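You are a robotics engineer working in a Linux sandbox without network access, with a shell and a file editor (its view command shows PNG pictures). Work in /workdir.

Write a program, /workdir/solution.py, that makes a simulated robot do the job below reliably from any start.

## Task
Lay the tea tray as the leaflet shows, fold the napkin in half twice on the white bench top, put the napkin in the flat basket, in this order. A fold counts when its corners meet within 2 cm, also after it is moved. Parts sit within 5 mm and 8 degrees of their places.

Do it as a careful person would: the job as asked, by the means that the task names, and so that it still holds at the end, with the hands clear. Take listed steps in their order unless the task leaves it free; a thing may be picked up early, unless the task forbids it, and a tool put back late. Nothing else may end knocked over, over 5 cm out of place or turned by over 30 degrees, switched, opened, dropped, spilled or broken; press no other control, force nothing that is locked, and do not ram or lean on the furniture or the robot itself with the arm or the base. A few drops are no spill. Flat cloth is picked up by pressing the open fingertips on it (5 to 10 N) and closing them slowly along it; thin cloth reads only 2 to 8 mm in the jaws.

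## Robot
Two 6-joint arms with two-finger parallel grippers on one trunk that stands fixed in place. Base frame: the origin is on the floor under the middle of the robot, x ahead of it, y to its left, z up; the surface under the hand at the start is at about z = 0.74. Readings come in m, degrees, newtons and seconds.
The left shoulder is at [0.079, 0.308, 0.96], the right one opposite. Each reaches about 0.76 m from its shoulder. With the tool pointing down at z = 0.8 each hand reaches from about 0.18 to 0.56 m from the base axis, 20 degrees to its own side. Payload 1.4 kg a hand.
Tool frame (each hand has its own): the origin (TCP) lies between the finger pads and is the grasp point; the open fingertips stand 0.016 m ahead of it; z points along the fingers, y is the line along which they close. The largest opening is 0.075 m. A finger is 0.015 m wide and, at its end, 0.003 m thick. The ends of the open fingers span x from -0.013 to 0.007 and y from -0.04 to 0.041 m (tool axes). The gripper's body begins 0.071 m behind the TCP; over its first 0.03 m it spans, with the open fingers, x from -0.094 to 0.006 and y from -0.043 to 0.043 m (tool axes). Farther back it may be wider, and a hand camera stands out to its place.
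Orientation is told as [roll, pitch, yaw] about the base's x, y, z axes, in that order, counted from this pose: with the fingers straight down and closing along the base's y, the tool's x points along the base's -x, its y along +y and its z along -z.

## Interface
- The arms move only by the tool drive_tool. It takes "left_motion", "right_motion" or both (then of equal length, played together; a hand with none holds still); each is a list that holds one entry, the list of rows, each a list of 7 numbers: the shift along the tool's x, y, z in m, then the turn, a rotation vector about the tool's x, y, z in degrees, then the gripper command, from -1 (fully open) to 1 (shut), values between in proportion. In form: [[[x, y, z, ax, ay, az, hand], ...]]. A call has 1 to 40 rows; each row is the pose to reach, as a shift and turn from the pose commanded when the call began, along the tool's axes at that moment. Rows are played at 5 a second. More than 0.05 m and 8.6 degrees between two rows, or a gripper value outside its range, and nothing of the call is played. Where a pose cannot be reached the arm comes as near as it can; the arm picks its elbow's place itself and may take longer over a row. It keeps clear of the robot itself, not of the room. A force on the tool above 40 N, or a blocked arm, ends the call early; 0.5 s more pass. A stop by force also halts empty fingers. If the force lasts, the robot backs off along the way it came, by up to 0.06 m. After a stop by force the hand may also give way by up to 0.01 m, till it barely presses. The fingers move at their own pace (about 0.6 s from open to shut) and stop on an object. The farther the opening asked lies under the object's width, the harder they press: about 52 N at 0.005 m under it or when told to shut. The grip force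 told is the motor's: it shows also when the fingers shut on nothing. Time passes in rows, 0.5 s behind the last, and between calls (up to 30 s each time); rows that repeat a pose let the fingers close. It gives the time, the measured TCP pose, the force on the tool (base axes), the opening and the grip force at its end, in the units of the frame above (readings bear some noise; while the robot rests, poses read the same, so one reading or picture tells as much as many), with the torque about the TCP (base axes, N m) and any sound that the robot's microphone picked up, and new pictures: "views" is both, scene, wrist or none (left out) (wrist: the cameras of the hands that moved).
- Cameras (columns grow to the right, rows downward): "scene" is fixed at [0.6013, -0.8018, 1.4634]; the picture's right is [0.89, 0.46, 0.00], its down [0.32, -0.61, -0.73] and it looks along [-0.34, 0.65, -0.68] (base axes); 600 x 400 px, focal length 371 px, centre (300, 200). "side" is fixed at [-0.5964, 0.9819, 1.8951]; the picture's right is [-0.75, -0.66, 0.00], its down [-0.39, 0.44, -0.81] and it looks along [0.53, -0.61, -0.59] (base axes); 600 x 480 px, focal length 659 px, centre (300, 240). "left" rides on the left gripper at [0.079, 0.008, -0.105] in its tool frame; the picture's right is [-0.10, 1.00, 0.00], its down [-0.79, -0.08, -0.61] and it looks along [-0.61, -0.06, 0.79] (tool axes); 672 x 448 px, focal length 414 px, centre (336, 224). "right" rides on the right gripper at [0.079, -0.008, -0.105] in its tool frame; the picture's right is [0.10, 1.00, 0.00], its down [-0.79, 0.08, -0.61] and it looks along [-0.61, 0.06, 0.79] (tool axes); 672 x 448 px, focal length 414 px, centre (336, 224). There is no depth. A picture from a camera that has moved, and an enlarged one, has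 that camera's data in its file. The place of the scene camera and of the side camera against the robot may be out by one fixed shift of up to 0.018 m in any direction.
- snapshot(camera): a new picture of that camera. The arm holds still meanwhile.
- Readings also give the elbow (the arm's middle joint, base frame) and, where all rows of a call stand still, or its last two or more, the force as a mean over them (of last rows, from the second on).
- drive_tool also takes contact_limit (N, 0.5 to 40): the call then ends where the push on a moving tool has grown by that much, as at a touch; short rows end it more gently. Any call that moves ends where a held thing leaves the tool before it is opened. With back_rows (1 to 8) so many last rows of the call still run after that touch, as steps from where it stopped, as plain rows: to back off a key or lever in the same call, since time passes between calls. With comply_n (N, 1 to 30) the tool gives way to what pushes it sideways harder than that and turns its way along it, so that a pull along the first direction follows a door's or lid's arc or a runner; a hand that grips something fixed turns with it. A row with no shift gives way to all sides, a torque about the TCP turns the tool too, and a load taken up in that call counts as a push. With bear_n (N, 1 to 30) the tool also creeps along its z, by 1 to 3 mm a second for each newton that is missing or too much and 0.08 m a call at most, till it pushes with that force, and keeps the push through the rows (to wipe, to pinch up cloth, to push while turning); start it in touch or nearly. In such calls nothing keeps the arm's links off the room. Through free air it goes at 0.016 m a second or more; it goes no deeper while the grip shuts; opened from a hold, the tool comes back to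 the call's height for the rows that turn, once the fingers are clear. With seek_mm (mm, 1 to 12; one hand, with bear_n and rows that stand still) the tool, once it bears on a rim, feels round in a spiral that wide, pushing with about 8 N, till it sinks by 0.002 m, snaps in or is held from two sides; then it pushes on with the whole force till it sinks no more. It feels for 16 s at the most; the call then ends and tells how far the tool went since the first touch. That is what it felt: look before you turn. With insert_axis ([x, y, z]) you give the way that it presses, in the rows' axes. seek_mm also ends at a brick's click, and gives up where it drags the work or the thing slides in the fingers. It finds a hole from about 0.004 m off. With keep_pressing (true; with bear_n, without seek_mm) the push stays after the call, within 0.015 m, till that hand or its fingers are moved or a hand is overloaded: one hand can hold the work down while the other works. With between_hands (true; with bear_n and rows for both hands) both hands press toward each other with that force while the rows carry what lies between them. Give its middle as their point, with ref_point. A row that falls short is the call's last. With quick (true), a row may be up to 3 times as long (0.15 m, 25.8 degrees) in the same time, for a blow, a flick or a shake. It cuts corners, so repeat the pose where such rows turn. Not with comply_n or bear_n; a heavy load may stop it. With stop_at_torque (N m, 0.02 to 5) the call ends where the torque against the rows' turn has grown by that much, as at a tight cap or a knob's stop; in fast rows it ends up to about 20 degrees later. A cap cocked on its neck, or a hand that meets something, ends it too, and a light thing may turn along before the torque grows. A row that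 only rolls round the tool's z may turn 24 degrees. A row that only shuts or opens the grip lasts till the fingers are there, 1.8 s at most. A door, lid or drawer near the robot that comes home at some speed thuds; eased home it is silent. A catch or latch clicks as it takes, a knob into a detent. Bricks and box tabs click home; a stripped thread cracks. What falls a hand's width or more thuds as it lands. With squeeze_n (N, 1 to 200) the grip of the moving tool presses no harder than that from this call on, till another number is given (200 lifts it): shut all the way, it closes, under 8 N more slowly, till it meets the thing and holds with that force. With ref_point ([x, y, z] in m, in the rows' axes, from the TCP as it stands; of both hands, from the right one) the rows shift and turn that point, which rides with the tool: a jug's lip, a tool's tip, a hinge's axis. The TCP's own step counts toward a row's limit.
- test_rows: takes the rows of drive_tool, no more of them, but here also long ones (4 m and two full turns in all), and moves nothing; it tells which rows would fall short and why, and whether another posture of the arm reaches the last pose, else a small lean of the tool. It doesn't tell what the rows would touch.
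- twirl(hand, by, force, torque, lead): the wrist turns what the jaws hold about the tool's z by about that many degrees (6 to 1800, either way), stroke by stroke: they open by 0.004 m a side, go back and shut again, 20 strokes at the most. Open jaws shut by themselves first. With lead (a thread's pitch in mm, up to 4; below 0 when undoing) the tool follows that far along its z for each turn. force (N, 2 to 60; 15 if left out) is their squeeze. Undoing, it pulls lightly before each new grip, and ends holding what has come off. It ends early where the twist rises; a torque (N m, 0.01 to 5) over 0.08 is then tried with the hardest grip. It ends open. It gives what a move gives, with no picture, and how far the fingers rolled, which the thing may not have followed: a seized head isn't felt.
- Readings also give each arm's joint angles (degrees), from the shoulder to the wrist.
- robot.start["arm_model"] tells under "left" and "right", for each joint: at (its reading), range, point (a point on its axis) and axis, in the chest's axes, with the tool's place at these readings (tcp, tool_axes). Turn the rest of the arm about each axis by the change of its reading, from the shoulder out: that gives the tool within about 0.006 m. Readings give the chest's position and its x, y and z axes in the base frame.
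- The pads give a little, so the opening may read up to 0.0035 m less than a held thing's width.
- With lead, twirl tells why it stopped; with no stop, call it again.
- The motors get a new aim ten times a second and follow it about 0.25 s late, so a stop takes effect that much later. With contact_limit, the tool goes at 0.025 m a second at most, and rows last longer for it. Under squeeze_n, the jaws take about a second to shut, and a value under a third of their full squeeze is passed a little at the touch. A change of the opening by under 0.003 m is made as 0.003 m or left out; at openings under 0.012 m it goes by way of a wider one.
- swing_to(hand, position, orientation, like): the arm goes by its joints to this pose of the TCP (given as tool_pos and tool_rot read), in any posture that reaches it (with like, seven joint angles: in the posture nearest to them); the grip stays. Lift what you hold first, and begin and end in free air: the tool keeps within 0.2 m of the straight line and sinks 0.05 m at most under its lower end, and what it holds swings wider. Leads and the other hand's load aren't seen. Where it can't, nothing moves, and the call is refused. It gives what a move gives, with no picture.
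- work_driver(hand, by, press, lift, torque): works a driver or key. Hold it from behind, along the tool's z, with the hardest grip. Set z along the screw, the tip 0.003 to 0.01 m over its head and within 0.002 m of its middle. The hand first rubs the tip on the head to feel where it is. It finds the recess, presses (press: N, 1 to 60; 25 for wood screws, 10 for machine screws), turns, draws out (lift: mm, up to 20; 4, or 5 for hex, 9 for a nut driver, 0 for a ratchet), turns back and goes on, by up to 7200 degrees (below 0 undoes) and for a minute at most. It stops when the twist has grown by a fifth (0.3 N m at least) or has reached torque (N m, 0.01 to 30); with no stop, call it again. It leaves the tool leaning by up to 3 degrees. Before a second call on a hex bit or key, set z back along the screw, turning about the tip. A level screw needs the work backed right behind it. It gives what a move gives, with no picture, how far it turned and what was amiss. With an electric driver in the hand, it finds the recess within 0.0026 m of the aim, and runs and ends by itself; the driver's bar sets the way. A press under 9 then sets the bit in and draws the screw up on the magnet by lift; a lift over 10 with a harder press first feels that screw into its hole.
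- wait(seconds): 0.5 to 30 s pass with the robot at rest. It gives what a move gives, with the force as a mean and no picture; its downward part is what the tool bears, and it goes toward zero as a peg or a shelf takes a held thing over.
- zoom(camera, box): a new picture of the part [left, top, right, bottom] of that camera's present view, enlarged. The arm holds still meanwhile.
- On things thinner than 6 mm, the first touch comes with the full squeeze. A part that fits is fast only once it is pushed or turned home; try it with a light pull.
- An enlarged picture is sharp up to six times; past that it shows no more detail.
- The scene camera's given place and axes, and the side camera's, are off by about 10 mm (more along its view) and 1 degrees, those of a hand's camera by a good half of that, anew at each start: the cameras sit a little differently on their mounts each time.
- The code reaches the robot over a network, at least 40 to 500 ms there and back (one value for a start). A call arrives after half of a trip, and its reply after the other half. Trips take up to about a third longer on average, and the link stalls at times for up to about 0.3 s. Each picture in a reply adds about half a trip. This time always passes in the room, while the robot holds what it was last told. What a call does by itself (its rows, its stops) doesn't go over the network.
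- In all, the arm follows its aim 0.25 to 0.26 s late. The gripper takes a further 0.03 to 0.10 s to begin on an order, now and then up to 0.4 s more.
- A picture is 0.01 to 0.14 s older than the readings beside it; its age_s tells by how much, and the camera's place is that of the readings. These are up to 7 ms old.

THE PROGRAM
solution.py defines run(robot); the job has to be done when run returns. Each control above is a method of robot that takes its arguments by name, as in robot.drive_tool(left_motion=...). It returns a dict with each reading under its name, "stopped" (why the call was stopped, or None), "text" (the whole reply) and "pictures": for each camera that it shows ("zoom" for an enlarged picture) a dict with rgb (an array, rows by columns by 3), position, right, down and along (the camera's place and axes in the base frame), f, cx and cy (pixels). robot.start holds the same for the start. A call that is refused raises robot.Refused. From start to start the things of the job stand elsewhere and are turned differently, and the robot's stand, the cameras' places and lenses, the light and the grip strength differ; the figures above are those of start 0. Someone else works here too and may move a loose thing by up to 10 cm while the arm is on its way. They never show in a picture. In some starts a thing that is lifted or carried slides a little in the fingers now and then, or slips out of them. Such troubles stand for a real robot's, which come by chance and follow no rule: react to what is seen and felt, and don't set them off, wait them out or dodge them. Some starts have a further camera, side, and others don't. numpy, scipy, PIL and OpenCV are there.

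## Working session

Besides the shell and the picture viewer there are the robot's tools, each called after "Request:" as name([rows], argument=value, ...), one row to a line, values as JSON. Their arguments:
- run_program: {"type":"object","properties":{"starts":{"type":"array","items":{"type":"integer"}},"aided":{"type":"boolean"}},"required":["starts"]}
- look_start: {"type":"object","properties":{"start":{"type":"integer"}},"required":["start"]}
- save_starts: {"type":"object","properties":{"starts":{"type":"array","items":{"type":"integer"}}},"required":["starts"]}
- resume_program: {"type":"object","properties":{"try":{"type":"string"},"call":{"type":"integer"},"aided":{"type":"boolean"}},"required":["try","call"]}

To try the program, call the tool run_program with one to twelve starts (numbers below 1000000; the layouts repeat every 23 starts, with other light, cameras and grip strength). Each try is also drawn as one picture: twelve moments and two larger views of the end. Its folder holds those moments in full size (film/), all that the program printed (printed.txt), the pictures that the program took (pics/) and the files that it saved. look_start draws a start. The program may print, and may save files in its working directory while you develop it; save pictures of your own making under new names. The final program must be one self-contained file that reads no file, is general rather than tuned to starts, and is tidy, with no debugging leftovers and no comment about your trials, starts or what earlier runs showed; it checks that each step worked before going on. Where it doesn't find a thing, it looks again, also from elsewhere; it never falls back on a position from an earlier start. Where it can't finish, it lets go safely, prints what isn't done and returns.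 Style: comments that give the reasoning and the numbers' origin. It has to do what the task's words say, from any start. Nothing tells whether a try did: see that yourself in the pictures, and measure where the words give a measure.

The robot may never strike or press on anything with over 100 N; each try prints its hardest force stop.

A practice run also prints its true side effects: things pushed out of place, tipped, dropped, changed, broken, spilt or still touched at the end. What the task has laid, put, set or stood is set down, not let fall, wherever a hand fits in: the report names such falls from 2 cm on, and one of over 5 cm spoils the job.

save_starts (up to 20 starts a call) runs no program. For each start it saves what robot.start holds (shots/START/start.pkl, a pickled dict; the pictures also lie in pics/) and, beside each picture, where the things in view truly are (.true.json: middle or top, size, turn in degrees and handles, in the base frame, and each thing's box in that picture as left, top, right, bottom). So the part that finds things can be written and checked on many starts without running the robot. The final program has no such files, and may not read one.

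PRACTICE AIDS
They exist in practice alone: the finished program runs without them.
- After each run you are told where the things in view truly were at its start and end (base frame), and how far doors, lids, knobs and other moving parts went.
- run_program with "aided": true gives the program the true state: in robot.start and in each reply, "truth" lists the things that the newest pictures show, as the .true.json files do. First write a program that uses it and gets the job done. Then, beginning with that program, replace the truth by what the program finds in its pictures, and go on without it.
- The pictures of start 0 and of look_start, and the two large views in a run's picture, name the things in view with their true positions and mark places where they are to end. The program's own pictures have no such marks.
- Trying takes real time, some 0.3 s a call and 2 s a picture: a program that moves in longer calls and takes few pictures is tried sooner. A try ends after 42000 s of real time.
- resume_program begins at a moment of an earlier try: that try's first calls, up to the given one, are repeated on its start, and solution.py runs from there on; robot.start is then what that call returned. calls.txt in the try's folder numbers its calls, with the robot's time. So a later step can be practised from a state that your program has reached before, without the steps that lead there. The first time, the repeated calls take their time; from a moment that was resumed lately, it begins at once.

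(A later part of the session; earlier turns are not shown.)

```bash
cd /workdir && cat exp/t.py; cat exp/nap.py
```

```text
X,Y=flat(0),flat(np.pi/2)
def scrape(room,ps,gap,force,step=.0022,most=10):
    ps=[p._replace(roll=np.arcsin(step/gap)) for p in ps]; approach(room,ps,gap); ps,pushes=bear(room,ps,force); start=ps
    def at(g):
        roll=min(np.arcsin(step/max(g,.008)),rad(most))
        return [p._replace(roll=roll,tips=p.tips+(g*np.sin(roll)-gap*np.sin(p.roll))/2*UP) for p in start]
    now=gap; rep('press',ps)
    for _ in range(4):
        gs=np.linspace(now,.013,max(2,int((now-.013)/.005)+1))
        if now<.016 or move_pinches(room,[at(g) for g in gs],count=1,gaps={p.arm:np.r_[gs[1:]] for p in ps},pushes=pushes): break
        now=max(p.arm.gap for p in ps); pushes=bear(room,at(now),force)[1]; trace('halt',now)
    move_pinches(room,[at(.013),at(.004)],count=1,gaps={p.arm:0 for p in ps},pushes=pushes,squeeze_n=30); ps=at(.004); move_pinches(room,[ps,ps],count=3,pushes=pushes,squeeze_n=200)
    rep('shut',ps); return ease_off(room,ps,pushes)
def lay_marks(middle,ang,d,L=.133,D=.045):
    u=d*flat(ang); end=middle+(L-.076)*u
    return [(at_height(end-a*u,BENCH+z),ang,FREE if z>.03 else (0,)) for a,z in [(L+.034+D,L+.014),(L+.019+D,L+.004),(L-.006+D,L-.006),(L-.041+D,L-.034),(.025+D,.045),(.01+D/2,.022),(0,.01)]]
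def plan_first(room,centre,ang0,half,m):
    lay=lay_marks(m,0.,-1); top=at_height(centre,lay[0][0][2]); off=(lay[-1][0]-.022*X,0.,(0,)); first=(at_height(centre,BENCH+.001),ang0,(0,))
    st=plan(room,[first,(at_height(centre,BENCH+.07),ang0,FREE)]+[(top+t*(lay[0][0]-top),ang0*(1-t),FREE) for t in(0,.5)]+lay+[off],half,.055)
    if not st: raise Trouble('no plan')
    trace('FIRST',m,[p.side for p in st[0]],[round(np.degrees(p.tilt)) for p in st[0]]); return st[:-1]
def plan_slide(room,spots,centre,goal,angle):
    ways=[]; ts=np.linspace(0,1,2+int(abs(angle)/.3))
    for a,spot in zip(room.body.arms,spots):
        G=room.gauge(a,alone=True); path=[at_height(centre+t*(goal-centre)+about_z(t*angle)@(spot-centre),BENCH+.002) for t in ts]; home=a.bearing(path[len(ts)//2])[0]-angle/2; found=[]
        for swing,tilt in sorted(product(range(-60,61,20),range(0,41,8)),key=lambda o:abs(o[0])/3+o[1]):
            ps=[Pinch(a,p,home+rad(swing)+t*angle,1,rad(tilt),0.) for p,t in zip(path,ts)]; balls=[]
            for p in ps+raised([ps[0],ps[-1]],.05):
                q=p.posture()
                if q is None or q[2]<rad(40) or abs(q[5])>rad(110) or G(q,0.)<.003: break
                balls.append(arm_balls(a,q,0.))
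            else: found.append((abs(swing)/3+tilt,ps,balls))
            if len(found)>9: break
        ways.append(found)
    for l,r in sorted(product(*ways),key=lambda o:o[0][0]+o[1][0]):
        if min(between(x,y) for x,y in zip(l[2],r[2]))>.02: return list(zip(l[1],r[1]))
def slide(room,st,force=4):
    approach(room,st[0],0.); ps,pushes=bear(room,st[0],force); st=[[p._replace(tips=at_height(p.tips,f.tips[2])) for p,f in zip(s,ps)] for s in st]
    move(room,st+st[-1:],.012,pushes=pushes); rep('slid',st[-1]); up=ease_off(room,st[-1],pushes); move(room,[up,raised(up,.04)],.012)
def work_y(room,cy):
    """where the strip can be turned"""
    def cost(y):
        m=np.array([.378,y,BENCH]); return abs(y)*.3+2*max(0,.02-min(free_room(room,m,a,np.array([.152,.076]),0.) for a in rad([0,30,60,90,120,150])))
    return min(np.arange(-.2,.12,.01),key=cost)
def state(robot,label):
    C=nap(robot); t=[t for t in robot.last['truth'] if t['name']=='napkin'][0]
    trace(label,*[np.round((C[i]-C[state.base])*1e3).astype(int) for i in state.order],'max %d top %d open %.2f'%(cdist(C,C).max()*1e3,(t['top_z']-BENCH)*1e3,t['lies_open']),(C[state.base]*1e3).round()); return C
def picture(robot,tag,at,arm=None):
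    robot.tag=tag; shot(robot,at,50); robot.tag=''
def run(robot):
    robot,room,n=setup(robot); B=room.body; nap.ang=0.
    i='100 102 103 11 8 15 2 0 19 111 108 21'.split().index(n)
    try:
        C=nap(robot); c=C.mean(0)
        mid=np.array([.378,work_y(room,c[1]),BENCH]); st=plan_first(room,c,heading((C[[3,2]]-C[[0,1]]).mean(0)),.122,mid)
        way=1; nb,nt,ft,fb=1,2,3,0; state.base,state.order=nb,(nt,ft,fb)
        ps=pinch_up(room,st[0],.055); st=floored(room,st); move(room,[ps]+st[1:4],.016); move(room,st[3:],.014); let_go(room,st[-1],-X,.007)
        def strip(label):
            C=nap(robot); u=unit(at_height(C[[ft,fb]].mean(0)-C[[nt,nb]].mean(0),0)); v=np.cross(UP,u); F=np.c_[u,v]*1e3; c=at_height(C.mean(0)+.074*v,BENCH)
            trace(label,'near',((C[nt]-C[nb])@F).round(),'far',((C[ft]-C[fb])@F).round(),'len %d'%(apart(C[nb],C[fb])*1e3),c,'%.0f'%np.degrees(heading(u))); return c,u,v
        c,u,v=strip('F1'); goal=np.array([.375,max(y for y in np.arange(mid[1],max(mid[1],0)+.001,.01) if y==mid[1] or free_room(room,np.array([.375,y+.1,BENCH]),0.,np.array([.152,.076]),0.)>.0),BENCH])
        for k in range(3):
            for share in (1,.5) if i%2 or k else (.5,):
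                st=plan_slide(room,[c+s*.1*u-.02*v for s in (1,-1)],c,c+share**2*(goal-c),-share*heading(u))
                if st: break
            else: raise Trouble('no slide')
            trace('SLIDE',share,[(round(np.degrees(p.yaw)),round(np.degrees(p.tilt))) for p in st[0]],c+share**2*(goal-c),-share*heading(u)); slide(room,st); c,u,v=strip('turned'); picture(robot,'turned',c)
            if abs(heading(u))<.1 and apart(c,goal)<.012: break
        # second fold
        hem,crease=B.right,B.left; gap=.05; roll=(45,45,30)[i//4]; high=(.075,.095)[i%2]
        def frame():
            C=nap(robot); u=unit(at_height(C[[ft,fb]].mean(0)-C[[nt,nb]].mean(0),0)); return C,u,way*np.cross(UP,u)
        def pair(point,u,v,z,roll,tilts):
            return [Pinch(a,at_height(point+(a is crease)*.094*v,room.floor[a]+z),heading(u)-a.sign*np.pi/2,-a.sign,rad(t),rad(roll)) for a,t in zip(B.arms,tilts)]
        for attempt in range(3):
            C,u,v=frame(); g=(max(C[[ft,fb]]@u)+.008-gap/2)*u+(max(C[[ft,fb]]@v)+.02)*v
            for tilts in ((32,32),(40,32),(32,40),(40,40),(48,32),(32,48),None):
                if tilts is None: raise Trouble('far end out of reach')
                ps=pair(g,u,v,.001,3,tilts); qs=[p.posture() for p in ps+pair(g,u,v,.05,3,tilts)+pair(g,u,v,.002,10,tilts)]
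                if all(q is not None and q[2]>rad(26) for q in qs): break
            trace('SECOND0',g,tilts)
            if attempt==0:
                try: room.park(B.right)
                except Trouble: room.park(B.left)
            ps=scrape(room,ps,gap,12); picture(robot,'grip',g)
            up=[p._replace(tips=p.tips+.025*UP+.01*u,roll=rad(-10)) for p in ps]; move(room,[ps,up],.012); D=nap(robot)
            trace('GRIP hem %.1f crease %.1f'%(hem.gap*1e3,crease.gap*1e3),'top',((D[ft]-hem.tips())*1e3).round(),'bottom',((D[fb]-hem.tips())*1e3).round())
            if D[fb][2]>BENCH+.015 and D[ft][2]>BENCH+.015 and crease.gap>.0008: break
            low=pair(g,u,v,.012,0,tilts); move(room,[up,low],.008); wide=[p.shifted(.021*u) for p in low]; move_pinches(room,[low,wide],count=5,gaps={a:np.linspace(.012,.05,5) for a in B.arms}); move(room,[wide,raised(wide,.04)],.012)
        else: raise Trouble('no grip')
        C=D; inset=(hem.tips()-C[[ft,fb]].mean(0))@v; pull=max(0,(.325 if roll>35 else .30)-.038-C[[nt,nb],0].mean())+.008
        out=[p._replace(tips=p.tips+pull*u,roll=rad(-25)) for p in up]; move(room,[up,out],.012); C=nap(robot); N=C[[nt,nb]].mean(0); u=unit(at_height(hem.tips()-inset*v-N,0)); v=way*np.cross(UP,u)
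        def at(s,z,r): return pair(N+s*u+inset*v,u,v,z,-r,tilts)
        path=[at(.235,.8*high,25),at(.19,high,25),at(.13,.9*high,30)]; move(room,[out]+path,.012); picture(robot,'flip',N+.15*u+.07*v); C=nap(robot); trace('slid',((C[[nt,nb]].mean(0)-N)*1e3).round()); N=C[[nt,nb]].mean(0)
        path=[path[-1],at(.085,.05,roll-5),at(.055,.03,roll)]; move(room,path,.01); B.settle(B.arms,.0015,2); C=nap(robot); trace('slid',((C[[nt,nb]].mean(0)-N)*1e3).round()); N=C[[nt,nb]].mean(0)
        down=at(.038,.012,roll); move(room,[path[-1],down],.006); rep('down',down); state(robot,'held'); picture(robot,'down',N+.08*u+.07*v)
        back=np.sin(rad(roll))*-u+np.cos(rad(roll))*UP; wide=[p.shifted(.021*(np.cos(rad(roll))*u+np.sin(rad(roll))*UP)) for p in down]
        move_pinches(room,[down,wide],count=5,gaps={a:np.linspace(.012,.045,5) for a in B.arms}); state(robot,'open'); picture(robot,'open',N+.08*u+.07*v)
        away=[p.shifted(.04*back) for p in wide]; move(room,[wide,away,[p._replace(tips=p.tips+.05*UP+.01*u,roll=rad(-10)) for p in away]],.008,gaps={a:.045 for a in B.arms})
        room.park(B.left); C=state(robot,'PACKET'); picture(robot,'packet',N+.08*u+.07*v)
        # carry
        a=B.right; inset=(.05,.07)[i//2%2]; gap=.054
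        for attempt in range(3):
            C=nap(robot); g=(min(C@u)-.008+gap/2)*u+(np.median(C@v)+inset)*v
            ps=leaned(room,[pinch_at(a,at_height(g,BENCH+.001),u,0.)],gap=gap); ps=scrape(room,ps,gap,12,step=.004)
            up=[p._replace(tips=p.tips+.07*UP+.03*u,roll=0.) for p in ps]; move(room,[ps,up],.012); D=state(robot,'LIFT %.1f'%(a.gap*1e3)); picture(robot,'lift',g+.06*u)
            if D[:,2].min()>BENCH+.008: break
            low=[p._replace(tips=p.tips-.008*u,roll=0.) for p in ps]; move(room,[up,low],.008); wide=[p.shifted(-.021*u) for p in low]; move_pinches(room,[low,wide],count=5,gaps={a:np.linspace(.012,.05,5)}); move(room,[wide,raised(wide,.04)],.012); state(robot,'back')
        else: raise Trouble('no packet grip')
        p=up[0]; k=room.basket
        for ang in sorted(k.yaw+np.arange(4)*np.pi/2,key=lambda t:abs(wrapped(t-heading(u)+rad(80)))):
            w=flat(ang); side=(inset-.075)*way*np.cross(UP,w); yaw=p.yaw+wrapped(ang-heading(u))
            try:
                st=[up]
                for point,z,yw in [(p.tips+.05*u,.17,p.yaw),((p.tips+k.place)/2+.03*u,.175,(p.yaw+yaw)/2)]+[(k.place+side+s*w,z,yaw) for s,z in((.085,.17),(.08,.125),(.055,.10),(.01,.06),(-.03,.03),(-.045,.02))]:
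                    st.append(leaned(room,[st[-1][0]._replace(tips=at_height(point,BENCH+z),yaw=yw)]))
                break
            except Trouble: pass
        move(room,st[:3],.016); state(robot,'hang'); picture(robot,'hang',st[2][0].tips-.06*UP); move(room,st[2:],.012); state(robot,'laid'); picture(robot,'laid',k.place)
        low=st[-1]; wide=[p.shifted(-.018*w) for p in low]; move_pinches(room,[low,wide],count=5,gaps={a:np.linspace(.012,.05,5)}); move(room,[wide,raised(wide,.05)],.008); room.park(a); state(robot,'BASKET'); picture(robot,'basket',k.place)
    except Trouble as e:
        import traceback; print('GAVE UP',e); trace('GAVE UP',e,[f.name+str(f.lineno) for f in traceback.extract_tb(e.__traceback__)])
    except Exception:
        import traceback; trace(traceback.format_exc()); print('CRASH')
    finally: save_room(robot,room)
import os
def setup(robot):
    robot=LOG[0]=Logged(robot); B=Body(robot); room=Room(B); n=os.getcwd().split('start')[-1]; c=CALS[n]
    for a in B.arms:
        o,sh,m,r=map(np.array,c[a.side]); a.offset,a.shift,a.mount,a.mount_axes=o,sh,m,turn(r); B.renew_aim(a)
    room.tray,room.basket=Tray(*c['marks'][0]),Basket(*c['marks'][1]); room.unknown=0; room.leaflet=Leaflet([.69,0,BENCH],0.,1.)
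    K={'small cup':CUP,'tea tin':TIN,'tea strainer':STRAINER,'teapot lid':LID,'clay teapot':TEAPOT}
    for t in robot.start['truth']:
        if t['name'] in K:
            p=at_height(t['centre'],BENCH); R=about_z(rad(t['yaw']))
            room.parts.append(Part(K[t['name']],p-R@[.022,.0145,0]*(t['name']=='clay teapot'),R))
    return robot,room,n
def nap(robot,label=''):
    for t in robot.last.get('truth',[]):
        if t['name']=='napkin':
            C=np.array(t['own_corners']); d=lambda i,j:((C[i]-C[j])*1e3@about_z(getattr(nap,'ang',0.))).round().astype(int)[:2].tolist()
            if label: trace('NAP',label,'top %d'%((t['top_z']-BENCH)*1e3),'open',t['lies_open'],'x',d(3,0),d(2,1),'y',d(0,1),d(3,2),'max %d'%(cdist(C,C).max()*1e3),'z',((C[:,2]-BENCH)*1e3).round().astype(int))
            return C
def shot(robot,at,half=55):
    p=robot.start['pictures']['scene']; l=np.array([p['right'],p['down'],p['along']])@(at-p['position']); u=np.array([p['cx'],p['cy']])+p['f']*l[:2]/l[2]
    robot.zoom(camera='scene',box=[int(u[0]-1.5*half),int(u[1]-half),int(u[0]+1.5*half),int(u[1]+half)])
```

```bash
cd /workdir && cat src/10_geometry.py src/20_arm.py src/25_body.py
```

```text
from collections import namedtuple
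from contextlib import suppress
from copy import copy
from functools import cached_property, partial
from itertools import chain, islice, product

import cv2
import numpy as np
from scipy.optimize import least_squares
from scipy.spatial import cKDTree
from scipy.spatial.distance import cdist
from scipy.spatial.transform import Rotation

BENCH = 0.74
UP = np.array([0.0, 0.0, 1.0])
FINGERS_DOWN = np.diag([-1.0, 1.0, -1.0])
rad = np.radians


class Trouble(Exception):
    """A step did not work; the caller may look again and retry."""


def turn(vector):
    """Rotation matrix of a rotation vector."""
    return cv2.Rodrigues(np.asarray(vector, float))[0]


def turn_of(matrix):
    """Rotation vector of a rotation matrix."""
    return Rotation.from_matrix(matrix).as_rotvec()


def about_z(angle):
    return turn([0.0, 0.0, angle])


def hand_axes(yaw, tilt):
    """Tool axes with level jaws, the fingers leaning by tilt toward the compass direction yaw."""
    return about_z(yaw) @ turn([0.0, -tilt, 0.0]) @ FINGERS_DOWN


def wrapped(angle):
    return (angle + np.pi) % (2 * np.pi) - np.pi


def heading(vector):
    return np.arctan2(vector[1], vector[0])


def flat(angle):
    return np.array([np.cos(angle), np.sin(angle), 0.0])


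def unit(vector):
    return vector / np.linalg.norm(vector, axis=-1, keepdims=True)


def at_height(point, z):
    return np.array([point[0], point[1], z])


def apart(a, b):
    """Distance of two points as seen from above."""
    return float(np.hypot(a[0] - b[0], a[1] - b[1]))


def squared_up(matrix):
    u, _, v = np.linalg.svd(matrix)
    return u @ v


# ---------------------------------------------------------------- the arms

JOINTS = [0, 1, 3, 4, 5, 6]  # the third of the seven readings is not a joint
FULL_GAP = 0.075
FINGERTIP = 0.016  # ahead of the TCP
# Nominal place and rotation vector of each hand camera in its tool frame.
MOUNTS = {'left': ([0.0792, 0.0079, -0.1054], [-0.4969, -0.5473, 1.6017]),
          'right': ([0.0794, -0.0078, -0.1045], [-0.5336, -0.4839, 1.4153])}
# How far each joint trails its command when it slides (friction over stiffness).
FRICTION = rad([0.24, 0.65, 0.55, 0.42, 0.40, 0.40])
# The joints' stiffness in N m per radian, from how far the arm gives under a known push.
STIFFNESS = np.array([80.0, 80.0, 80.0, 10.0, 10.0, 10.0])
# How far each joint gives beyond its reading, per metre of lever to the hand's weight.
GIVE = np.array([0.0, 0.02, 0.0, 0.18, 0.2, 0.0])
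# The elbow is straight at 14 degrees. Near that the arm can no longer correct its reach, and
# the joints' friction reads as a force large enough to stop it; so it stays well bent if it can.
LEAST_ELBOW, EASY_ELBOW = rad(22), rad(44)


class Arm:
    """Kinematics, calibration and state of one arm.

    Joint angles are always the motors' readings. Poses are true ones: the
    wrist sits some degrees off its readings and the whole arm a few
    centimetres off its place, which `offset` and `shift` make good.
    """

    def __init__(self, start, side):
        model, chest = start['arm_model'][side], np.array(start['chest position'])
        self.side, self.sign = side, 1 if side == 'left' else -1
        self.model_at = rad(model['at'])[JOINTS]
        self.low, self.high = rad(model['range'])[JOINTS].T + rad([[2.5], [-2.5]])
        self.low[2] = LEAST_ELBOW
        self.points = np.array(model['point'])[JOINTS] + chest
        self.axes = unit(np.array(model['axis'])[JOINTS])
        self.tcp = np.array(model['tcp']) + chest
        self.tool_axes = squared_up(np.array(model['tool_axes']).T)
        self.offset, self.shift = np.zeros(6), np.zeros(3)
        self.mount, self.mount_axes = np.array(MOUNTS[side][0]), turn(MOUNTS[side][1])
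        self.q = self.model_at.copy()
        self.read(start)
        self.jaws = self.gap            # the opening last asked for
        self.goal = self.q.copy()       # where the joints were last meant to go
        self.drag = np.zeros(6)         # the command's lead over that, against friction
        self.sag = np.zeros(6)          # and against load, learnt from the readings
        self.aim = self.chain(self.q)[:2]
        self.load = self.held = None    # the part in the fingers, and its pose in the tool frame
        self.way_back = None          # the move that would return it
        self.white = np.full(3, 150, np.float32)  # the bench as this hand's camera last saw it

    def chain(self, q):
        """Tool place and axes, and each joint's point and axis, of the ideal arm."""
        axes, place = np.eye(3), np.zeros(3)
        points, directions = np.empty((6, 3)), np.empty((6, 3))
        for i in range(6):
            point = self.points[i]
            points[i], directions[i] = axes @ point + place, axes @ self.axes[i]
            step = turn(self.axes[i] * (q[i] - self.model_at[i]))
            place, axes = place + axes @ (point - step @ point), axes @ step
        return axes @ self.tcp + place, axes @ self.tool_axes, points, directions

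    def unchain(self, place, axes, seed, low, high):
        """Joint angles of the ideal arm for a pose, and how far they miss it."""
        q, miss = np.clip(seed, low, high), np.inf
        for _ in range(40):
            p, r, points, directions = self.chain(q)
            error = np.r_[place - p, 0.2 * turn_of(axes @ r.T)]
            before, miss = miss, np.linalg.norm(error)
            if miss < 3e-5 or abs(before - miss) < 2e-3 * miss:
                break
            jacobian = np.vstack([np.cross(directions, p - points).T, 0.2 * directions.T])
            step = np.linalg.solve(jacobian.T @ jacobian + 1e-5 * np.eye(6), jacobian.T @ error)
            q = np.clip(q + step * min(1.0, 0.5 / (abs(step).max() + 1e-9)), low, high)
        return q, miss

    def joints_read_at(self, place, axes):
        """Joint readings behind a pose reading, which is finer than they are."""
        return self.unchain(place, axes, self.q, self.low - 0.08, self.high + 0.08)[0]

    def read(self, reply):
        self.q = rad(reply[self.side + '_joint angles'])[JOINTS]
        axes = Rotation.from_euler('xyz', reply[self.side + '_tool_rot'], degrees=True).as_matrix()
        self.q = self.joints_read_at(np.array(reply[self.side + '_tool_pos']), axes @ FINGERS_DOWN)
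        self.gap = reply[self.side + '_finger_gap']
        self.force = np.array(reply[self.side + '_force'])

    def give(self, q):
        place, axes, points, directions = self.chain(q)
        lever = place - 0.1 * axes[:, 2] - points
        return GIVE * (directions[:, 1] * lever[:, 0] - directions[:, 0] * lever[:, 1])

    def true_chain(self, q):
        place, axes, points, _ = self.chain(q + self.offset + self.give(q + self.offset))
        return place + self.shift, axes, points + self.shift

    def pose(self, q=None):
        return self.true_chain(self.q if q is None else q)[:2]

    def bearing(self, place):
        """Compass direction and distance of a place from the shoulder's upright axis."""
        way = place - self.shift - self.points[0]
        return heading(way), np.hypot(way[0], way[1])

    def solve(self, place, axes, seed=None):
        """Joint readings that put the tool truly at this pose, or None."""
        if seed is None:
            azimuth = self.bearing(place)[0]
            twist = wrapped(heading(axes[:, 1]) - np.pi / 2 - azimuth)
            seed = np.array([-self.sign * azimuth, 0.6, 1.4, 0.9, np.pi / 2, self.sign * twist])
        q, miss = self.unchain(place - self.shift, axes, seed + self.offset,
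                               self.low + self.offset, self.high + self.offset)
        return q - self.offset - self.give(q - self.give(q)) if miss < 3e-4 else None

    def tips(self):
        place, axes = self.pose()
        return place + FINGERTIP * axes[:, 2]

    def lead_per_newton(self, q):
        """The command's lead that presses the fingertips straight down.

        A command that merely lies below the bench would also tip the hand, for the joints give unequally.
        """
        place, axes, points, directions = self.chain(q + self.offset)
        return -np.cross(directions, place + FINGERTIP * axes[:, 2] - points)[:, 2] / STIFFNESS

    def rows(self, track, gaps, pushes):
        """drive_tool rows for a track of joint angles, led ahead by friction, sag and the push."""
        place, axes = self.aim
        rows = []
        for q, gap, push in zip(track, gaps, pushes):
            self.drag = np.clip(self.drag + 6 * (q - self.goal), -FRICTION, FRICTION)
            self.goal = q
            lead = self.drag + self.sag + push * self.lead_per_newton(q)
            self.aim = self.chain(np.clip(q + lead, self.low - 0.035, self.high + 0.035))[:2]
            rows.append([*(axes.T @ (self.aim[0] - place)), *np.degrees(turn_of(axes.T @ self.aim[1])),
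                         np.clip(1 - 2 * gap / FULL_GAP, -1, 1)])
        self.jaws = gaps[-1]
        return [[[float(value) for value in row] for row in rows]]

    def learn_miss(self):
        """Lead the next command by what the last one missed; a joint that must turn back crosses its friction."""
        miss = self.goal - self.q
        back = (miss * self.drag < 0) & (abs(miss) > rad(0.12))
        self.drag[back] = 0.5 * FRICTION[back] * np.sign(miss[back])
        self.sag = np.clip(self.sag + 0.9 * miss, -rad(4), rad(4))


class Body:
    """Moves the arms and takes their pictures."""

    def __init__(self, robot):
        self.robot = robot
        self.left, self.right = self.arms = Arm(robot.start, 'left'), Arm(robot.start, 'right')

    def other(self, arm):
        return self.right if arm is self.left else self.left

    def take(self, reply):
        for arm in self.arms:
            arm.read(reply)
        return reply

    def play(self, tracks, gaps=None, pushes=None, **options):
        """Play joint tracks ({arm: rows}) of equal length; gaps and pushes give each arm's opening and downward push."""
        count = len(next(iter(tracks.values())))
        plans = {arm: (track, np.broadcast_to((gaps or {}).get(arm, arm.jaws), count),
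                       np.broadcast_to((pushes or {}).get(arm, 0.0), count)) for arm, track in tracks.items()}
        for first in range(0, count, 40):
            motions = {arm.side + '_motion': arm.rows(*(column[first:first + 40] for column in plan))
                       for arm, plan in plans.items()}
            reply = self.take(self.robot.drive_tool(**motions, **options))
            if reply['stopped'] or 'out of reach' in reply['text']:
                for arm in tracks:
                    self.lose_aim(arm)
                return False
        return True

    @staticmethod
    def lose_aim(arm):
        """After a stop the robot's command lies about where the arm is."""
        arm.goal, arm.drag, arm.sag = arm.q.copy(), np.zeros(6), np.zeros(6)
        arm.aim = arm.chain(arm.q)[:2]

    def renew_aim(self, arm):
        """In free air, command the present pose outright, so that the command is known again."""
        place, axes = arm.chain(arm.q)[:2]
        angles = Rotation.from_matrix(axes @ FINGERS_DOWN).as_euler('xyz', degrees=True)
        self.lose_aim(arm)
        try:
            self.take(self.robot.swing_to(hand=arm.side, position=place.tolist(), orientation=angles.tolist(),
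                                          like=np.insert(np.degrees(arm.q), 2, 0.0).tolist()))
        except self.robot.Refused:
            pass

    def settle(self, arms, within=0.001, tries=4):
        """Nudge the command till the readings are at the goal."""
        for _ in range(tries):
            off = [arm for arm in arms if np.linalg.norm(arm.pose()[0] - arm.pose(arm.goal)[0]) > within]
            if not off:
                break
            for arm in off:
                arm.learn_miss()
            self.play({arm: [arm.goal] for arm in off})

    def look(self, arm):
        picture = self.robot.snapshot(camera=arm.side)['pictures'][arm.side]
        return View(picture, arm)


def filled(corners, step):
    """Joint postures with more put between them, so that no joint turns by over `step` at once."""
    return [corners[0]] + [q for a, b in zip(corners, corners[1:])
                           for q in np.linspace(a, b, 2 + int(abs(b - a).max() / step))[1:]]


def paced(arm, corners, step, sweep=rad(6.5)):
    """Rows through joint postures, at most `step` metres and `sweep` apart, easing in and out."""
    fine = np.array(filled(corners, 0.1))
    poses = [arm.pose(q) for q in fine]
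    lengths = [max(np.linalg.norm(b[0] - a[0]) / step, np.linalg.norm(turn_of(b[1] @ a[1].T)) / sweep, 1e-6)
               for a, b in zip(poses, poses[1:])]
    along = np.r_[0, np.cumsum(lengths)]
    count = int(np.ceil(along[-1] + 1))
    speeds = np.minimum(1, 0.5 * np.minimum(np.arange(1, count + 1), np.arange(count, 0, -1)))
    marks = np.cumsum(speeds) / speeds.sum() * along[-1]
    return np.array([np.interp(marks, along, column) for column in fine.T]).T


def straight(arm, start, place, axes, spacing=0.015):
    """Postures along a straight line from posture `start` to a pose, or None."""
    p, r = arm.pose(start)
    swing = turn_of(axes @ r.T)
    count = int(max(np.linalg.norm(place - p) / spacing, np.linalg.norm(swing) / 0.12)) + 1
    track = [start]
    for t in np.arange(1, count + 1) / count:
        track.append(arm.solve(p + t * (place - p), turn(t * swing) @ r, track[-1]))
        if track[-1] is None:
            return None
    return track
```

```bash
cd /workdir && cat src/50_room.py src/80_napkin.py; cat t51.py
```

```text
# ---------------------------------------------------------------- keeping clear

def finger_balls():
    """Balls (x, y, z, radius) that fill one finger, in the tool frame with y from its inner face."""
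    balls = []
    for z in (0.014, 0.008, 0.001, -0.008, -0.019, -0.032, -0.047, -0.062):
        radius = np.interp(z, [-0.07, -0.051, -0.013, 0.016], [0.026, 0.021, 0.007, 0.003]) / 2
        far = np.interp(z, [-0.065, -0.033, 0.001, 0.016], [-0.09, -0.048, -0.018, -0.0054])
        count = int((0.006 - far) / max(2.5 * radius, 0.008)) + 1
        balls += [(x, radius, z, radius) for x in np.linspace(far + radius, 0.006 - radius, count)]
    return np.array(balls)


FINGER_BALLS = finger_balls()
OPEN_FINGERS = np.vstack([(FINGER_BALLS + [0, FULL_GAP / 2, 0, 0]) * [1, side, 1, 1] for side in (1, -1)])
# The gripper's body, the wrist behind it (0.044 off the TCP) and the camera's rod, with some room to spare.
HAND_BALLS = np.array([(x, y, -0.09, 0.022) for x in (-0.076, -0.044, -0.012) for y in (-0.028, 0, 0.028)]
                      + [(-0.044, 0, z, 0.04) for z in (-0.125, -0.16, -0.2)]
                      + [(x, 0, -0.116, 0.012) for x in (0.005, 0.025, 0.045, 0.065)])
# The slab that carries the shoulders, as the robot's own reach test bounds it.
SLAB_FRONT, SLAB_TOP, SLAB_HALF = 0.15, 0.85, 0.52
# From the camera toward the middle of what the fingers leave free of its picture (tool axes).
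SIGHT_LINE = np.array([-0.454, 0.0, 0.891])
RISES = (0, 0.008, 0.016, 0.028, 0.042, 0.06, 0.085, 0.12, 0.16)


def arm_balls(arm, q, gap):
    """Balls that fill the arm from its elbow on: (centres, radii), the fingers' first."""
    place, axes, joints = arm.true_chain(q)
    finger = FINGER_BALLS + [0, gap / 2, 0, 0]
    camera = np.r_[arm.mount - 0.009 * arm.mount_axes[:, 2], 0.017]
    hand = np.vstack([finger, finger * [1, -1, 1, 1], HAND_BALLS, camera])
    motor = joints[5] + 0.065 * unit(np.cross(np.cross(axes[:, 2], joints[4] - joints[5]), axes[:, 2])) + 0.03 * -axes[:, 2]
    links = np.vstack([motor, np.linspace(joints[3], joints[2], 6), np.linspace(joints[2], joints[1], 6)[1:4]])
    return np.vstack([place + hand[:, :3] @ axes.T, links]), np.r_[hand[:, 3], np.full(len(links), 0.045)]


def rim_points(landmark, half, top):
    """Points along the top of a landmark's rectangular rim."""
    t = np.linspace(-1, 1, 60)
    square = np.vstack([np.c_[t, 0 * t + side][:, ::way] for side in (-1, 1) for way in (-1, 1)])
    return np.c_[landmark.place[:2] + square * half @ landmark.axes[:2, :2].T, np.full(len(square), top)]


class Room:
    """What is known to stand on the bench, and the ways round it."""

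    def __init__(self, body):
        self.body, self.parts = body, []
        self.tray = self.basket = None
        self.leaflet = Leaflet([0.63, 0.0, BENCH], 0.0, 1.0)
        self.unknown = 0.08        # up to this height anything may stand, till the parts are found
        self.label_known = False   # whether the tin's turn has been read off an edge of its label

    def others(self, part):
        return [other for other in self.parts if other is not part]

    def note_label(self, tin, view, others=()):
        self.label_known |= read_label(tin, view, others, guess=not self.label_known)

    def gauge(self, arm, near=(), alone=False):
        """A function that tells the least distance of the arm (posture, opening) from everything.

        The parts in `near` are being worked on and may come 8 mm closer. `alone` leaves the other arm out.
        """
        things = [part.at(part.kind.shape.skin) for part in self.parts if part not in near and part is not arm.load]
        things += [rim_points(thing, half, top) for thing, half, top
                   in ((self.tray, TRAY_HALF, TRAY_RIM), (self.basket, BASKET_HALF, BASKET_RIM)) if thing]
        trees = [(cKDTree(np.vstack(points)), allowance) for points, allowance
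                 in ((things, 0.0), ([part.at(part.kind.shape.skin) for part in near], 0.008)) if points]
        other = self.body.other(arm)
        other_centres, other_radii = arm_balls(other, other.goal, other.jaws)
        fingers, ground = 2 * len(FINGER_BALLS), BENCH + self.unknown
        load = arm.load and arm.held[0] + arm.load.kind.shape.skin[::3] @ arm.held[1].T

        def clearance(q, gap):
            centres, radii = arm_balls(arm, q, gap)
            distances = [] if alone else [(cdist(centres, other_centres) - radii[:, None] - other_radii).min() - 0.01]
            centres, radii = centres[:-3], radii[:-3]
            distances += [(centres[fingers:, 2] - radii[fingers:]).min() - ground, centres[:, 2].min() - ground + 0.012]
            if load is not None:
                place, axes = arm.pose(q)
                centres, radii = np.vstack([centres, place + load @ axes.T]), np.r_[radii, np.zeros(len(load))]
            for gaps in (from_trunk(centres), self.leaflet.distance(centres),
                         *(tree.query(centres, distance_upper_bound=0.1)[0] + more for tree, more in trees)):
                distances.append((gaps - radii).min())
            # The robot refuses to bring the camera or the open fingers near its trunk, and goes by its readings in that.
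            place, axes = arm.chain(q)[:2]
            guarded = np.vstack([OPEN_FINGERS, np.r_[MOUNTS[arm.side][0], 0.006]])
            return min(*distances, (from_trunk(place + guarded[:, :3] @ axes.T) - guarded[:, 3]).min() - 0.012)
        return clearance

    def route(self, arm, goal, gap, near=()):
        """Postures from where the arm is to `goal` that keep clear, or None.

        A part may slip from the fingers, so it stays upright and as low as it can: each 25 mm
        above its lower end counts as much as going the way once more.
        """
        clearance = self.gauge(arm, near)
        ends = [(arm.pose(q)[0], clearance(q, gap) - 0.002) for q in (arm.goal, goal)]

        def clear(q):
            # 15 mm all round, or what the two ends leave while the hand is near them.
            return q is not None and clearance(q, gap) > min(
                0.015, *(space + 0.1 * apart(arm.pose(q)[0], end) for end, space in ends))
        best, least = None, np.inf
        for bow in (0, 0.04, -0.04, 0.08, -0.08, 0.13, -0.13, 0.2, -0.2):
            stations = sweep(arm, arm.goal, goal, bow)
            places = np.array([place for place, _, _ in stations])
            steps = np.linalg.norm(np.gradient(places, axis=0), axis=1) + 1e-3
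            rises, cost = [], steps.sum()
            for step, (place, axes, seed) in zip(steps, stations):
                if cost < least:
                    rises.append(next((rise for rise in RISES if clear(drawn_in(arm, place + rise * UP, axes, seed))), np.inf))
                    cost += step * rises[-1] / (0.025 if arm.load else 0.2)
            if cost < least:
                track = over_rises(arm, stations, rises, goal)
                if track and all(map(clear, track)):
                    best, least = track, cost
        return best

    def follow(self, arm, track, step=0.04, gap=None, **options):
        """Move through postures in free air."""
        if not self.body.play({arm: paced(arm, track, step)}, None if gap is None else {arm: gap}, **options):
            self.body.renew_aim(arm)
            raise Trouble(f'the {arm.side} arm was stopped on its way')

    def go(self, arm, goal, gap=FULL_GAP, near=()):
        """Take the empty hand to a posture; False if there is no clear way."""
        track = self.route(arm, goal, max(gap, arm.jaws), near)
        if track:
            self.follow(arm, track, gap=gap)
        return bool(track)

    def park(self, arm):
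        """Take the hand up and out to its own side."""
        goal = arm.solve(np.array([0.22, 0.55 * arm.sign, 1.02]), hand_axes(0.9 * arm.sign, 0.3))
        if abs(goal - arm.goal).max() > 0.2 and not self.go(arm, goal):
            raise Trouble(f'no way to take the {arm.side} arm aside')

    def peer(self, arm, spot, yaw, tilt, distance):
        """A picture of a spot, from as near to this direction (degrees) and distance as can be, or None."""
        clearance = self.gauge(arm)
        options = product((0, 15, -15, 35, -35), (0, 8, -8, 16, 26, 36), (1, 0.88, 1.12, 0.76, 1.3))
        for swing, lean, share in sorted(options, key=lambda o: abs(o[0]) / 2 + abs(o[1]) + 60 * abs(o[2] - 1)):
            axes = hand_axes(rad(yaw + swing), rad(tilt + lean))
            goal = arm.solve(spot - axes @ (share * distance * SIGHT_LINE + arm.mount), axes)
            try:
                if goal is not None and goal[2] > EASY_ELBOW and clearance(goal, FULL_GAP) > 0.02 and self.go(arm, goal):
                    return self.body.look(arm)
            except Trouble:
                break
        return None


def from_trunk(points):
    """Distance of points from the slab and the two shoulder posts on it."""
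    x, y, z = points.T
    beyond = np.maximum(np.c_[x - SLAB_FRONT, abs(y) - SLAB_HALF, z - SLAB_TOP], 0)
    return np.minimum(np.linalg.norm(beyond, axis=1), np.maximum(np.hypot(x - 0.06, abs(y) - 0.3) - 0.06, z - 1.02))


def drawn_in(arm, place, axes, seed):
    """The posture for a pose; where reach runs out, the hand draws back toward the shoulder. None if that fails."""
    there = arm.pose(seed)
    if np.allclose(there[0], place, atol=1e-4) and np.allclose(there[1], axes, atol=1e-3):
        return seed
    back = -flat(arm.bearing(place)[0])
    postures = (arm.solve(place + by * back, axes, seed) for by in (0, 0.008, 0.02, 0.04, 0.07, 0.11))
    return next((q for q in postures if q is not None and q[2] > min(seed[2], EASY_ELBOW) - 0.03), None)


def lifted(arm, q, z):
    """Postures that raise the TCP to a height, as far as it will go."""
    (place, axes), track = arm.pose(q), [q]
    for height in np.linspace(place[2], z, int((z - place[2]) / 0.015) + 2)[1:] if z > place[2] + 0.002 else ():
        higher = drawn_in(arm, at_height(place, height), axes, track[-1])
        track += [] if higher is None else [higher]
    return track


def sweep(arm, start, end, bow):
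    """Stations (place, axes, posture near it) on the joints' way, bowed aside in a half ellipse that deep."""
    p, far = arm.pose(start)[0], arm.pose(end)[0]
    aside = flat(heading(far - p) + np.pi / 2)
    count = int(max((np.linalg.norm(far - p) + 2 * abs(bow)) / 0.02, abs(end - start).max() / 0.12)) + 3
    stations = []
    for angle in np.linspace(0, np.pi, count):
        q = start + (end - start) * (angle / np.pi + (1 - np.cos(angle)) / 2) / 2
        place, axes = arm.pose(q)
        if arm.load:
            place, axes = at_height(place, min(p[2], far[2])), turn(np.cross(axes @ arm.held[1][:, 2], UP)) @ axes
        stations.append((place + bow * np.sin(angle) * aside, axes, q))
    return stations


def over_rises(arm, stations, rises, goal):
    """A track, in steps of 0.06 rad at most, that passes each station and its neighbours that high up, or None."""
    index = np.arange(len(rises))
    heights = np.array([place[2] for place, _, _ in stations]) + rises
    heights[[0, -1]] = np.maximum(heights[[0, -1]], [arm.pose(q)[0][2] for q in (arm.goal, goal)])
    if arm.load or max(rises) > 0:
        heights = (heights - 0.025 * np.maximum(abs(index - index[:, None]) - 1, 0)).max(axis=1)
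    corners = [drawn_in(arm, at_height(place, z), axes, seed) for (place, axes, seed), z in zip(stations, heights)]
    if any(q is None for q in corners):
        return None
    return filled(lifted(arm, arm.goal, heights[0]) + corners[1:-1] + lifted(arm, goal, heights[-1])[::-1], 0.06)


# ---------------------------------------------------------------- the napkin

NAPKIN = Kind('napkin', None, [((0.14, 0.8), (-0.1, 0.035))], None)
NAPKIN_SIDE = 0.304
LAYER = 0.002
CLOTH_STEP = 0.002
CLOTH_GRID = grid_over([0.13, -0.62], [0.76, 0.42], CLOTH_STEP)


class Cloth:
    """The napkin's outline as seen from above, pieced together from pictures."""

    def __init__(self, room, views, level=BENCH + LAYER):
        views = [view.without(room.parts) for view in views]
        red = sum(view.from_above(tint_of(view, NAPKIN), CLOTH_GRID, level) for view in views)
        shown = sum(view.from_above(view.clear, CLOTH_GRID, level) for view in views)
        # The tray's wood is reddish too.
        off_tray = (abs(room.tray.local(np.insert(CLOTH_GRID, 2, BENCH, axis=-1))[..., :2]) > TRAY_HALF + 0.008).any(axis=-1)
        self.seen, red = shown > 0.9, red * off_tray / np.maximum(shown, 0.9)
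        # Closing by 14 mm takes out the white stripes.
        self.mask = cv2.morphologyEx((red > 0.5).astype(np.uint8), cv2.MORPH_CLOSE, np.ones((7, 7)))
        contour = max(cv2.findContours(self.mask, cv2.RETR_EXTERNAL, cv2.CHAIN_APPROX_NONE)[0], key=len, default=())
        if len(contour) < 60:
            raise Trouble('the napkin is not to be seen')
        columns, rows = contour[:, 0].T
        self.outline = np.insert(CLOTH_GRID[rows, columns], 2, BENCH, axis=1)
        self.sure = cv2.erode(self.seen.astype(np.uint8), np.ones((9, 9)))[rows, columns] > 0
        (x, y), _, degrees = cv2.minAreaRect(self.outline[:, :2].astype(np.float32))
        self.middle, self.axes = np.array([x, y, BENCH]), about_z(rad((degrees + 45) % 90 - 45))
        self.size = np.ptp(self.outline @ self.axes, axis=0)[:2]

    def farthest(self, direction):
        return self.outline[(self.outline @ direction).argmax()]

    def hem(self, point, outward):
        """Where the line through a point leaves the outline in this direction."""
        near = self.outline[abs((self.outline - point) @ np.cross(UP, outward)) < 0.007]
        reach = (near - point) @ outward
        return point + np.median(reach[reach > reach.max() - 0.008]) * outward

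    def middle_of_side(self, outward):
        """The point of a side that lies halfway between the two hems that meet it."""
        along = np.cross(UP, outward)
        ends = [self.hem(self.farthest(outward + way) - 0.018 * outward, way) for way in (along, -along)]
        return self.hem((ends[0] + ends[1]) / 2, outward)


def find_napkin(room, spot, level=BENCH + LAYER):
    """Look at the napkin, which lay about this spot, till all of its outline has been seen."""
    views = []
    for swing in (35, -20, 60, 0, -50, 30):
        arm = min(room.body.arms, key=lambda arm: arm.bearing(spot)[1])
        views += islice(looks_at(room, spot, [swing * -arm.sign], 0, 0.38), 1)
        with suppress(Trouble):
            cloth = Cloth(room, views, level) if views else None
            if cloth and cloth.sure.mean() > 0.97:
                return cloth
            spot = cloth.outline[~cloth.sure].mean(axis=0) if cloth else spot
    raise Trouble('the napkin is not to be seen whole')


class Pinch(namedtuple('Pinch', 'arm tips yaw side tilt roll')):
    """A hand at the cloth's hem, known by the middle of its fingertips.

    The cloth lies to the left (side 1) or right (-1) of the hand's yaw; `roll` lowers the outer finger.
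    """

    @property
    def inward(self):
        return flat(self.yaw + self.side * np.pi / 2)

    def shifted(self, by):
        return self._replace(tips=self.tips + by)

    def posture(self, seed=None):
        axes = turn(self.roll * np.cross(self.inward, UP)) @ hand_axes(self.yaw, self.tilt)
        return self.arm.solve(self.tips - FINGERTIP * axes[:, 2], axes, seed)


def pinch_at(arm, tips, inward, roll):
    side = min((1, -1), key=lambda side: abs(wrapped(heading(inward) - side * np.pi / 2 - arm.bearing(tips)[0])))
    return Pinch(arm, tips, heading(inward) - side * np.pi / 2, side, 0.0, roll)


def leaned(room, pinches, rolls=None, gap=0.0):
    """These pinches with the leans, nearest to their own, at which they are in easy reach and keep clear."""
    choices = []
    for pinch in pinches:
        clearance, found = room.gauge(pinch.arm, alone=True), []
        for tilt, roll in product(rad(np.arange(0, 41, 8)), [pinch.roll] if rolls is None else rolls):
            option = pinch._replace(tilt=tilt, roll=roll)
            q = option.posture()
            if q is not None and q[2] > EASY_ELBOW and clearance(q, gap) > 0.003:
                cost = np.hypot(tilt - pinch.tilt, roll - pinch.roll) + 0.5 * np.hypot(tilt, roll - 0.15)
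                found.append((cost + 4 * max(0, abs(q[5]) - 1.85), option, arm_balls(pinch.arm, q, gap)))
        choices.append(found)
    best, least = None, np.inf
    for pair in sorted(product(*choices), key=lambda pair: sum(choice[0] for choice in pair)):
        costs, options, balls = zip(*pair)
        if sum(costs) > least:
            break
        space = between(*balls) if len(balls) > 1 else 1.0
        if space > 0.012 and sum(costs) + 25 * max(0, 0.04 - space) < least:
            best, least = options, sum(costs) + 25 * max(0, 0.04 - space)
    if not best:
        raise Trouble('the hands do not reach the napkin there')
    return best


def between(one, other):
    """The least distance between two sets of balls."""
    return (cdist(one[0], other[0]) - one[1][:, None] - other[1]).min()


def move_pinches(room, stages, step=0.015, gaps=None, count=None, **options):
    """Move the hands together through stages, each a pinch for every hand; the first is where they are."""
    tracks = {pinch.arm: [pinch.arm.goal] for pinch in stages[0]}
    for before, after in zip(stages, stages[1:]):
        rows = count or 1 + int(max(max(np.linalg.norm(b.tips - a.tips) / step,
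                                        np.linalg.norm([b.yaw - a.yaw, b.tilt - a.tilt, b.roll - a.roll]) / rad(5))
                                    for a, b in zip(before, after)))
        for (a, b), t in product(zip(before, after), np.arange(1, rows + 1) / rows):
            pinch = Pinch(a.arm, *(x + t * (y - x) for x, y in zip(a[1:], b[1:])))
            tracks[a.arm].append(pinch.posture(tracks[a.arm][-1]))
            if tracks[a.arm][-1] is None:
                raise Trouble(f'the {a.arm.side} arm does not reach that far')
    return room.body.play({arm: track[1:] for arm, track in tracks.items()}, gaps, **options)


AIR_ROLLS = rad([-16, -6, 4, 14, 24])


def drape(room, pinches, marks):
    """Stages that take the line between the fingertips through marks: (its middle, its turn from now)."""
    middle = np.mean([pinch.tips for pinch in pinches], axis=0)
    stages, last = [tuple(pinches)], (middle, 0.0)
    for mark in marks:
        count = 1 + int(max(np.linalg.norm(mark[0] - last[0]) / 0.1, abs(mark[1] - last[1]) / 0.5))
        for t in np.arange(1, count + 1) / count:
            place, angle = (x + t * (y - x) for x, y in zip(last, mark))
            stages.append(leaned(room, [now._replace(tips=place + about_z(angle) @ (first.tips - middle), yaw=first.yaw + angle)
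                                        for first, now in zip(pinches, stages[-1])], AIR_ROLLS))
        last = mark
    return stages
# dry run with a crude cloth stand-in (strip along x)
exec(open('t44.py').read().split("S={}")[0]); S={}
def trace(*a):
    if a[0]=='FIRST': S['first']=a[1],np.pi/2
    if a[0]=='SLIDE': S['first']=a[3],S['first'][1]+a[4]
    if a[0]=='F1 near': S['f1']=1
    if str(a[0]).startswith('SECOND0'): S['g']=1
    if a[0]=='PACKET': S['p']=1
    if verbose or a[0] in('FIRST','SLIDE','SECOND0','skip','GAVE UP') or 'Traceback' in str(a[0]): print(*a,end=' | ')
G['Body']=FB; G['shot']=lambda *a:None; G['save_room']=lambda r,room: print(' rows',room.body.n,'arms apart',round(room.body.worst,3))
nap0=G['nap']; init=FB.__init__
def keep(s,r): init(s,r); S['B']=s
FB.__init__=keep
def fake_nap(robot,label=''):
    C=nap0(robot,'').copy()
    if 'first' in S:
        m,ang=S['first']; way=1; C=m-.074*flat(ang+np.pi/2)+np.outer([1,-1,-1,1],.152*flat(ang))
        if 'g' in S:
            t=S['B'].arms[way>0].tips()
            if 'p' in S: C[:]=C[1]; C[:,0]=.287; C[:,2]+=.02
            else: S['x']=max(S.get('x',0),t[0]-.266,C[1,0]); C[1:3,0]=S['x']; C[[0,3]]=t-[0,.02*way,0]
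    return C
G['nap']=fake_nap
for n in (sys.argv[1].split(',')):
    class R: start=dict(load(int(n)%23),truth=truth(int(n)%23)); Refused=Exception; wait=lambda **k:dict(R.start,pictures={})
    G['trace']=trace; S.clear(); G['os'].getcwd=lambda:'start'+n; print(n,end=' '); t0=time.time(); G['run'](R); print('   %.0fs'%(time.time()-t0))
```

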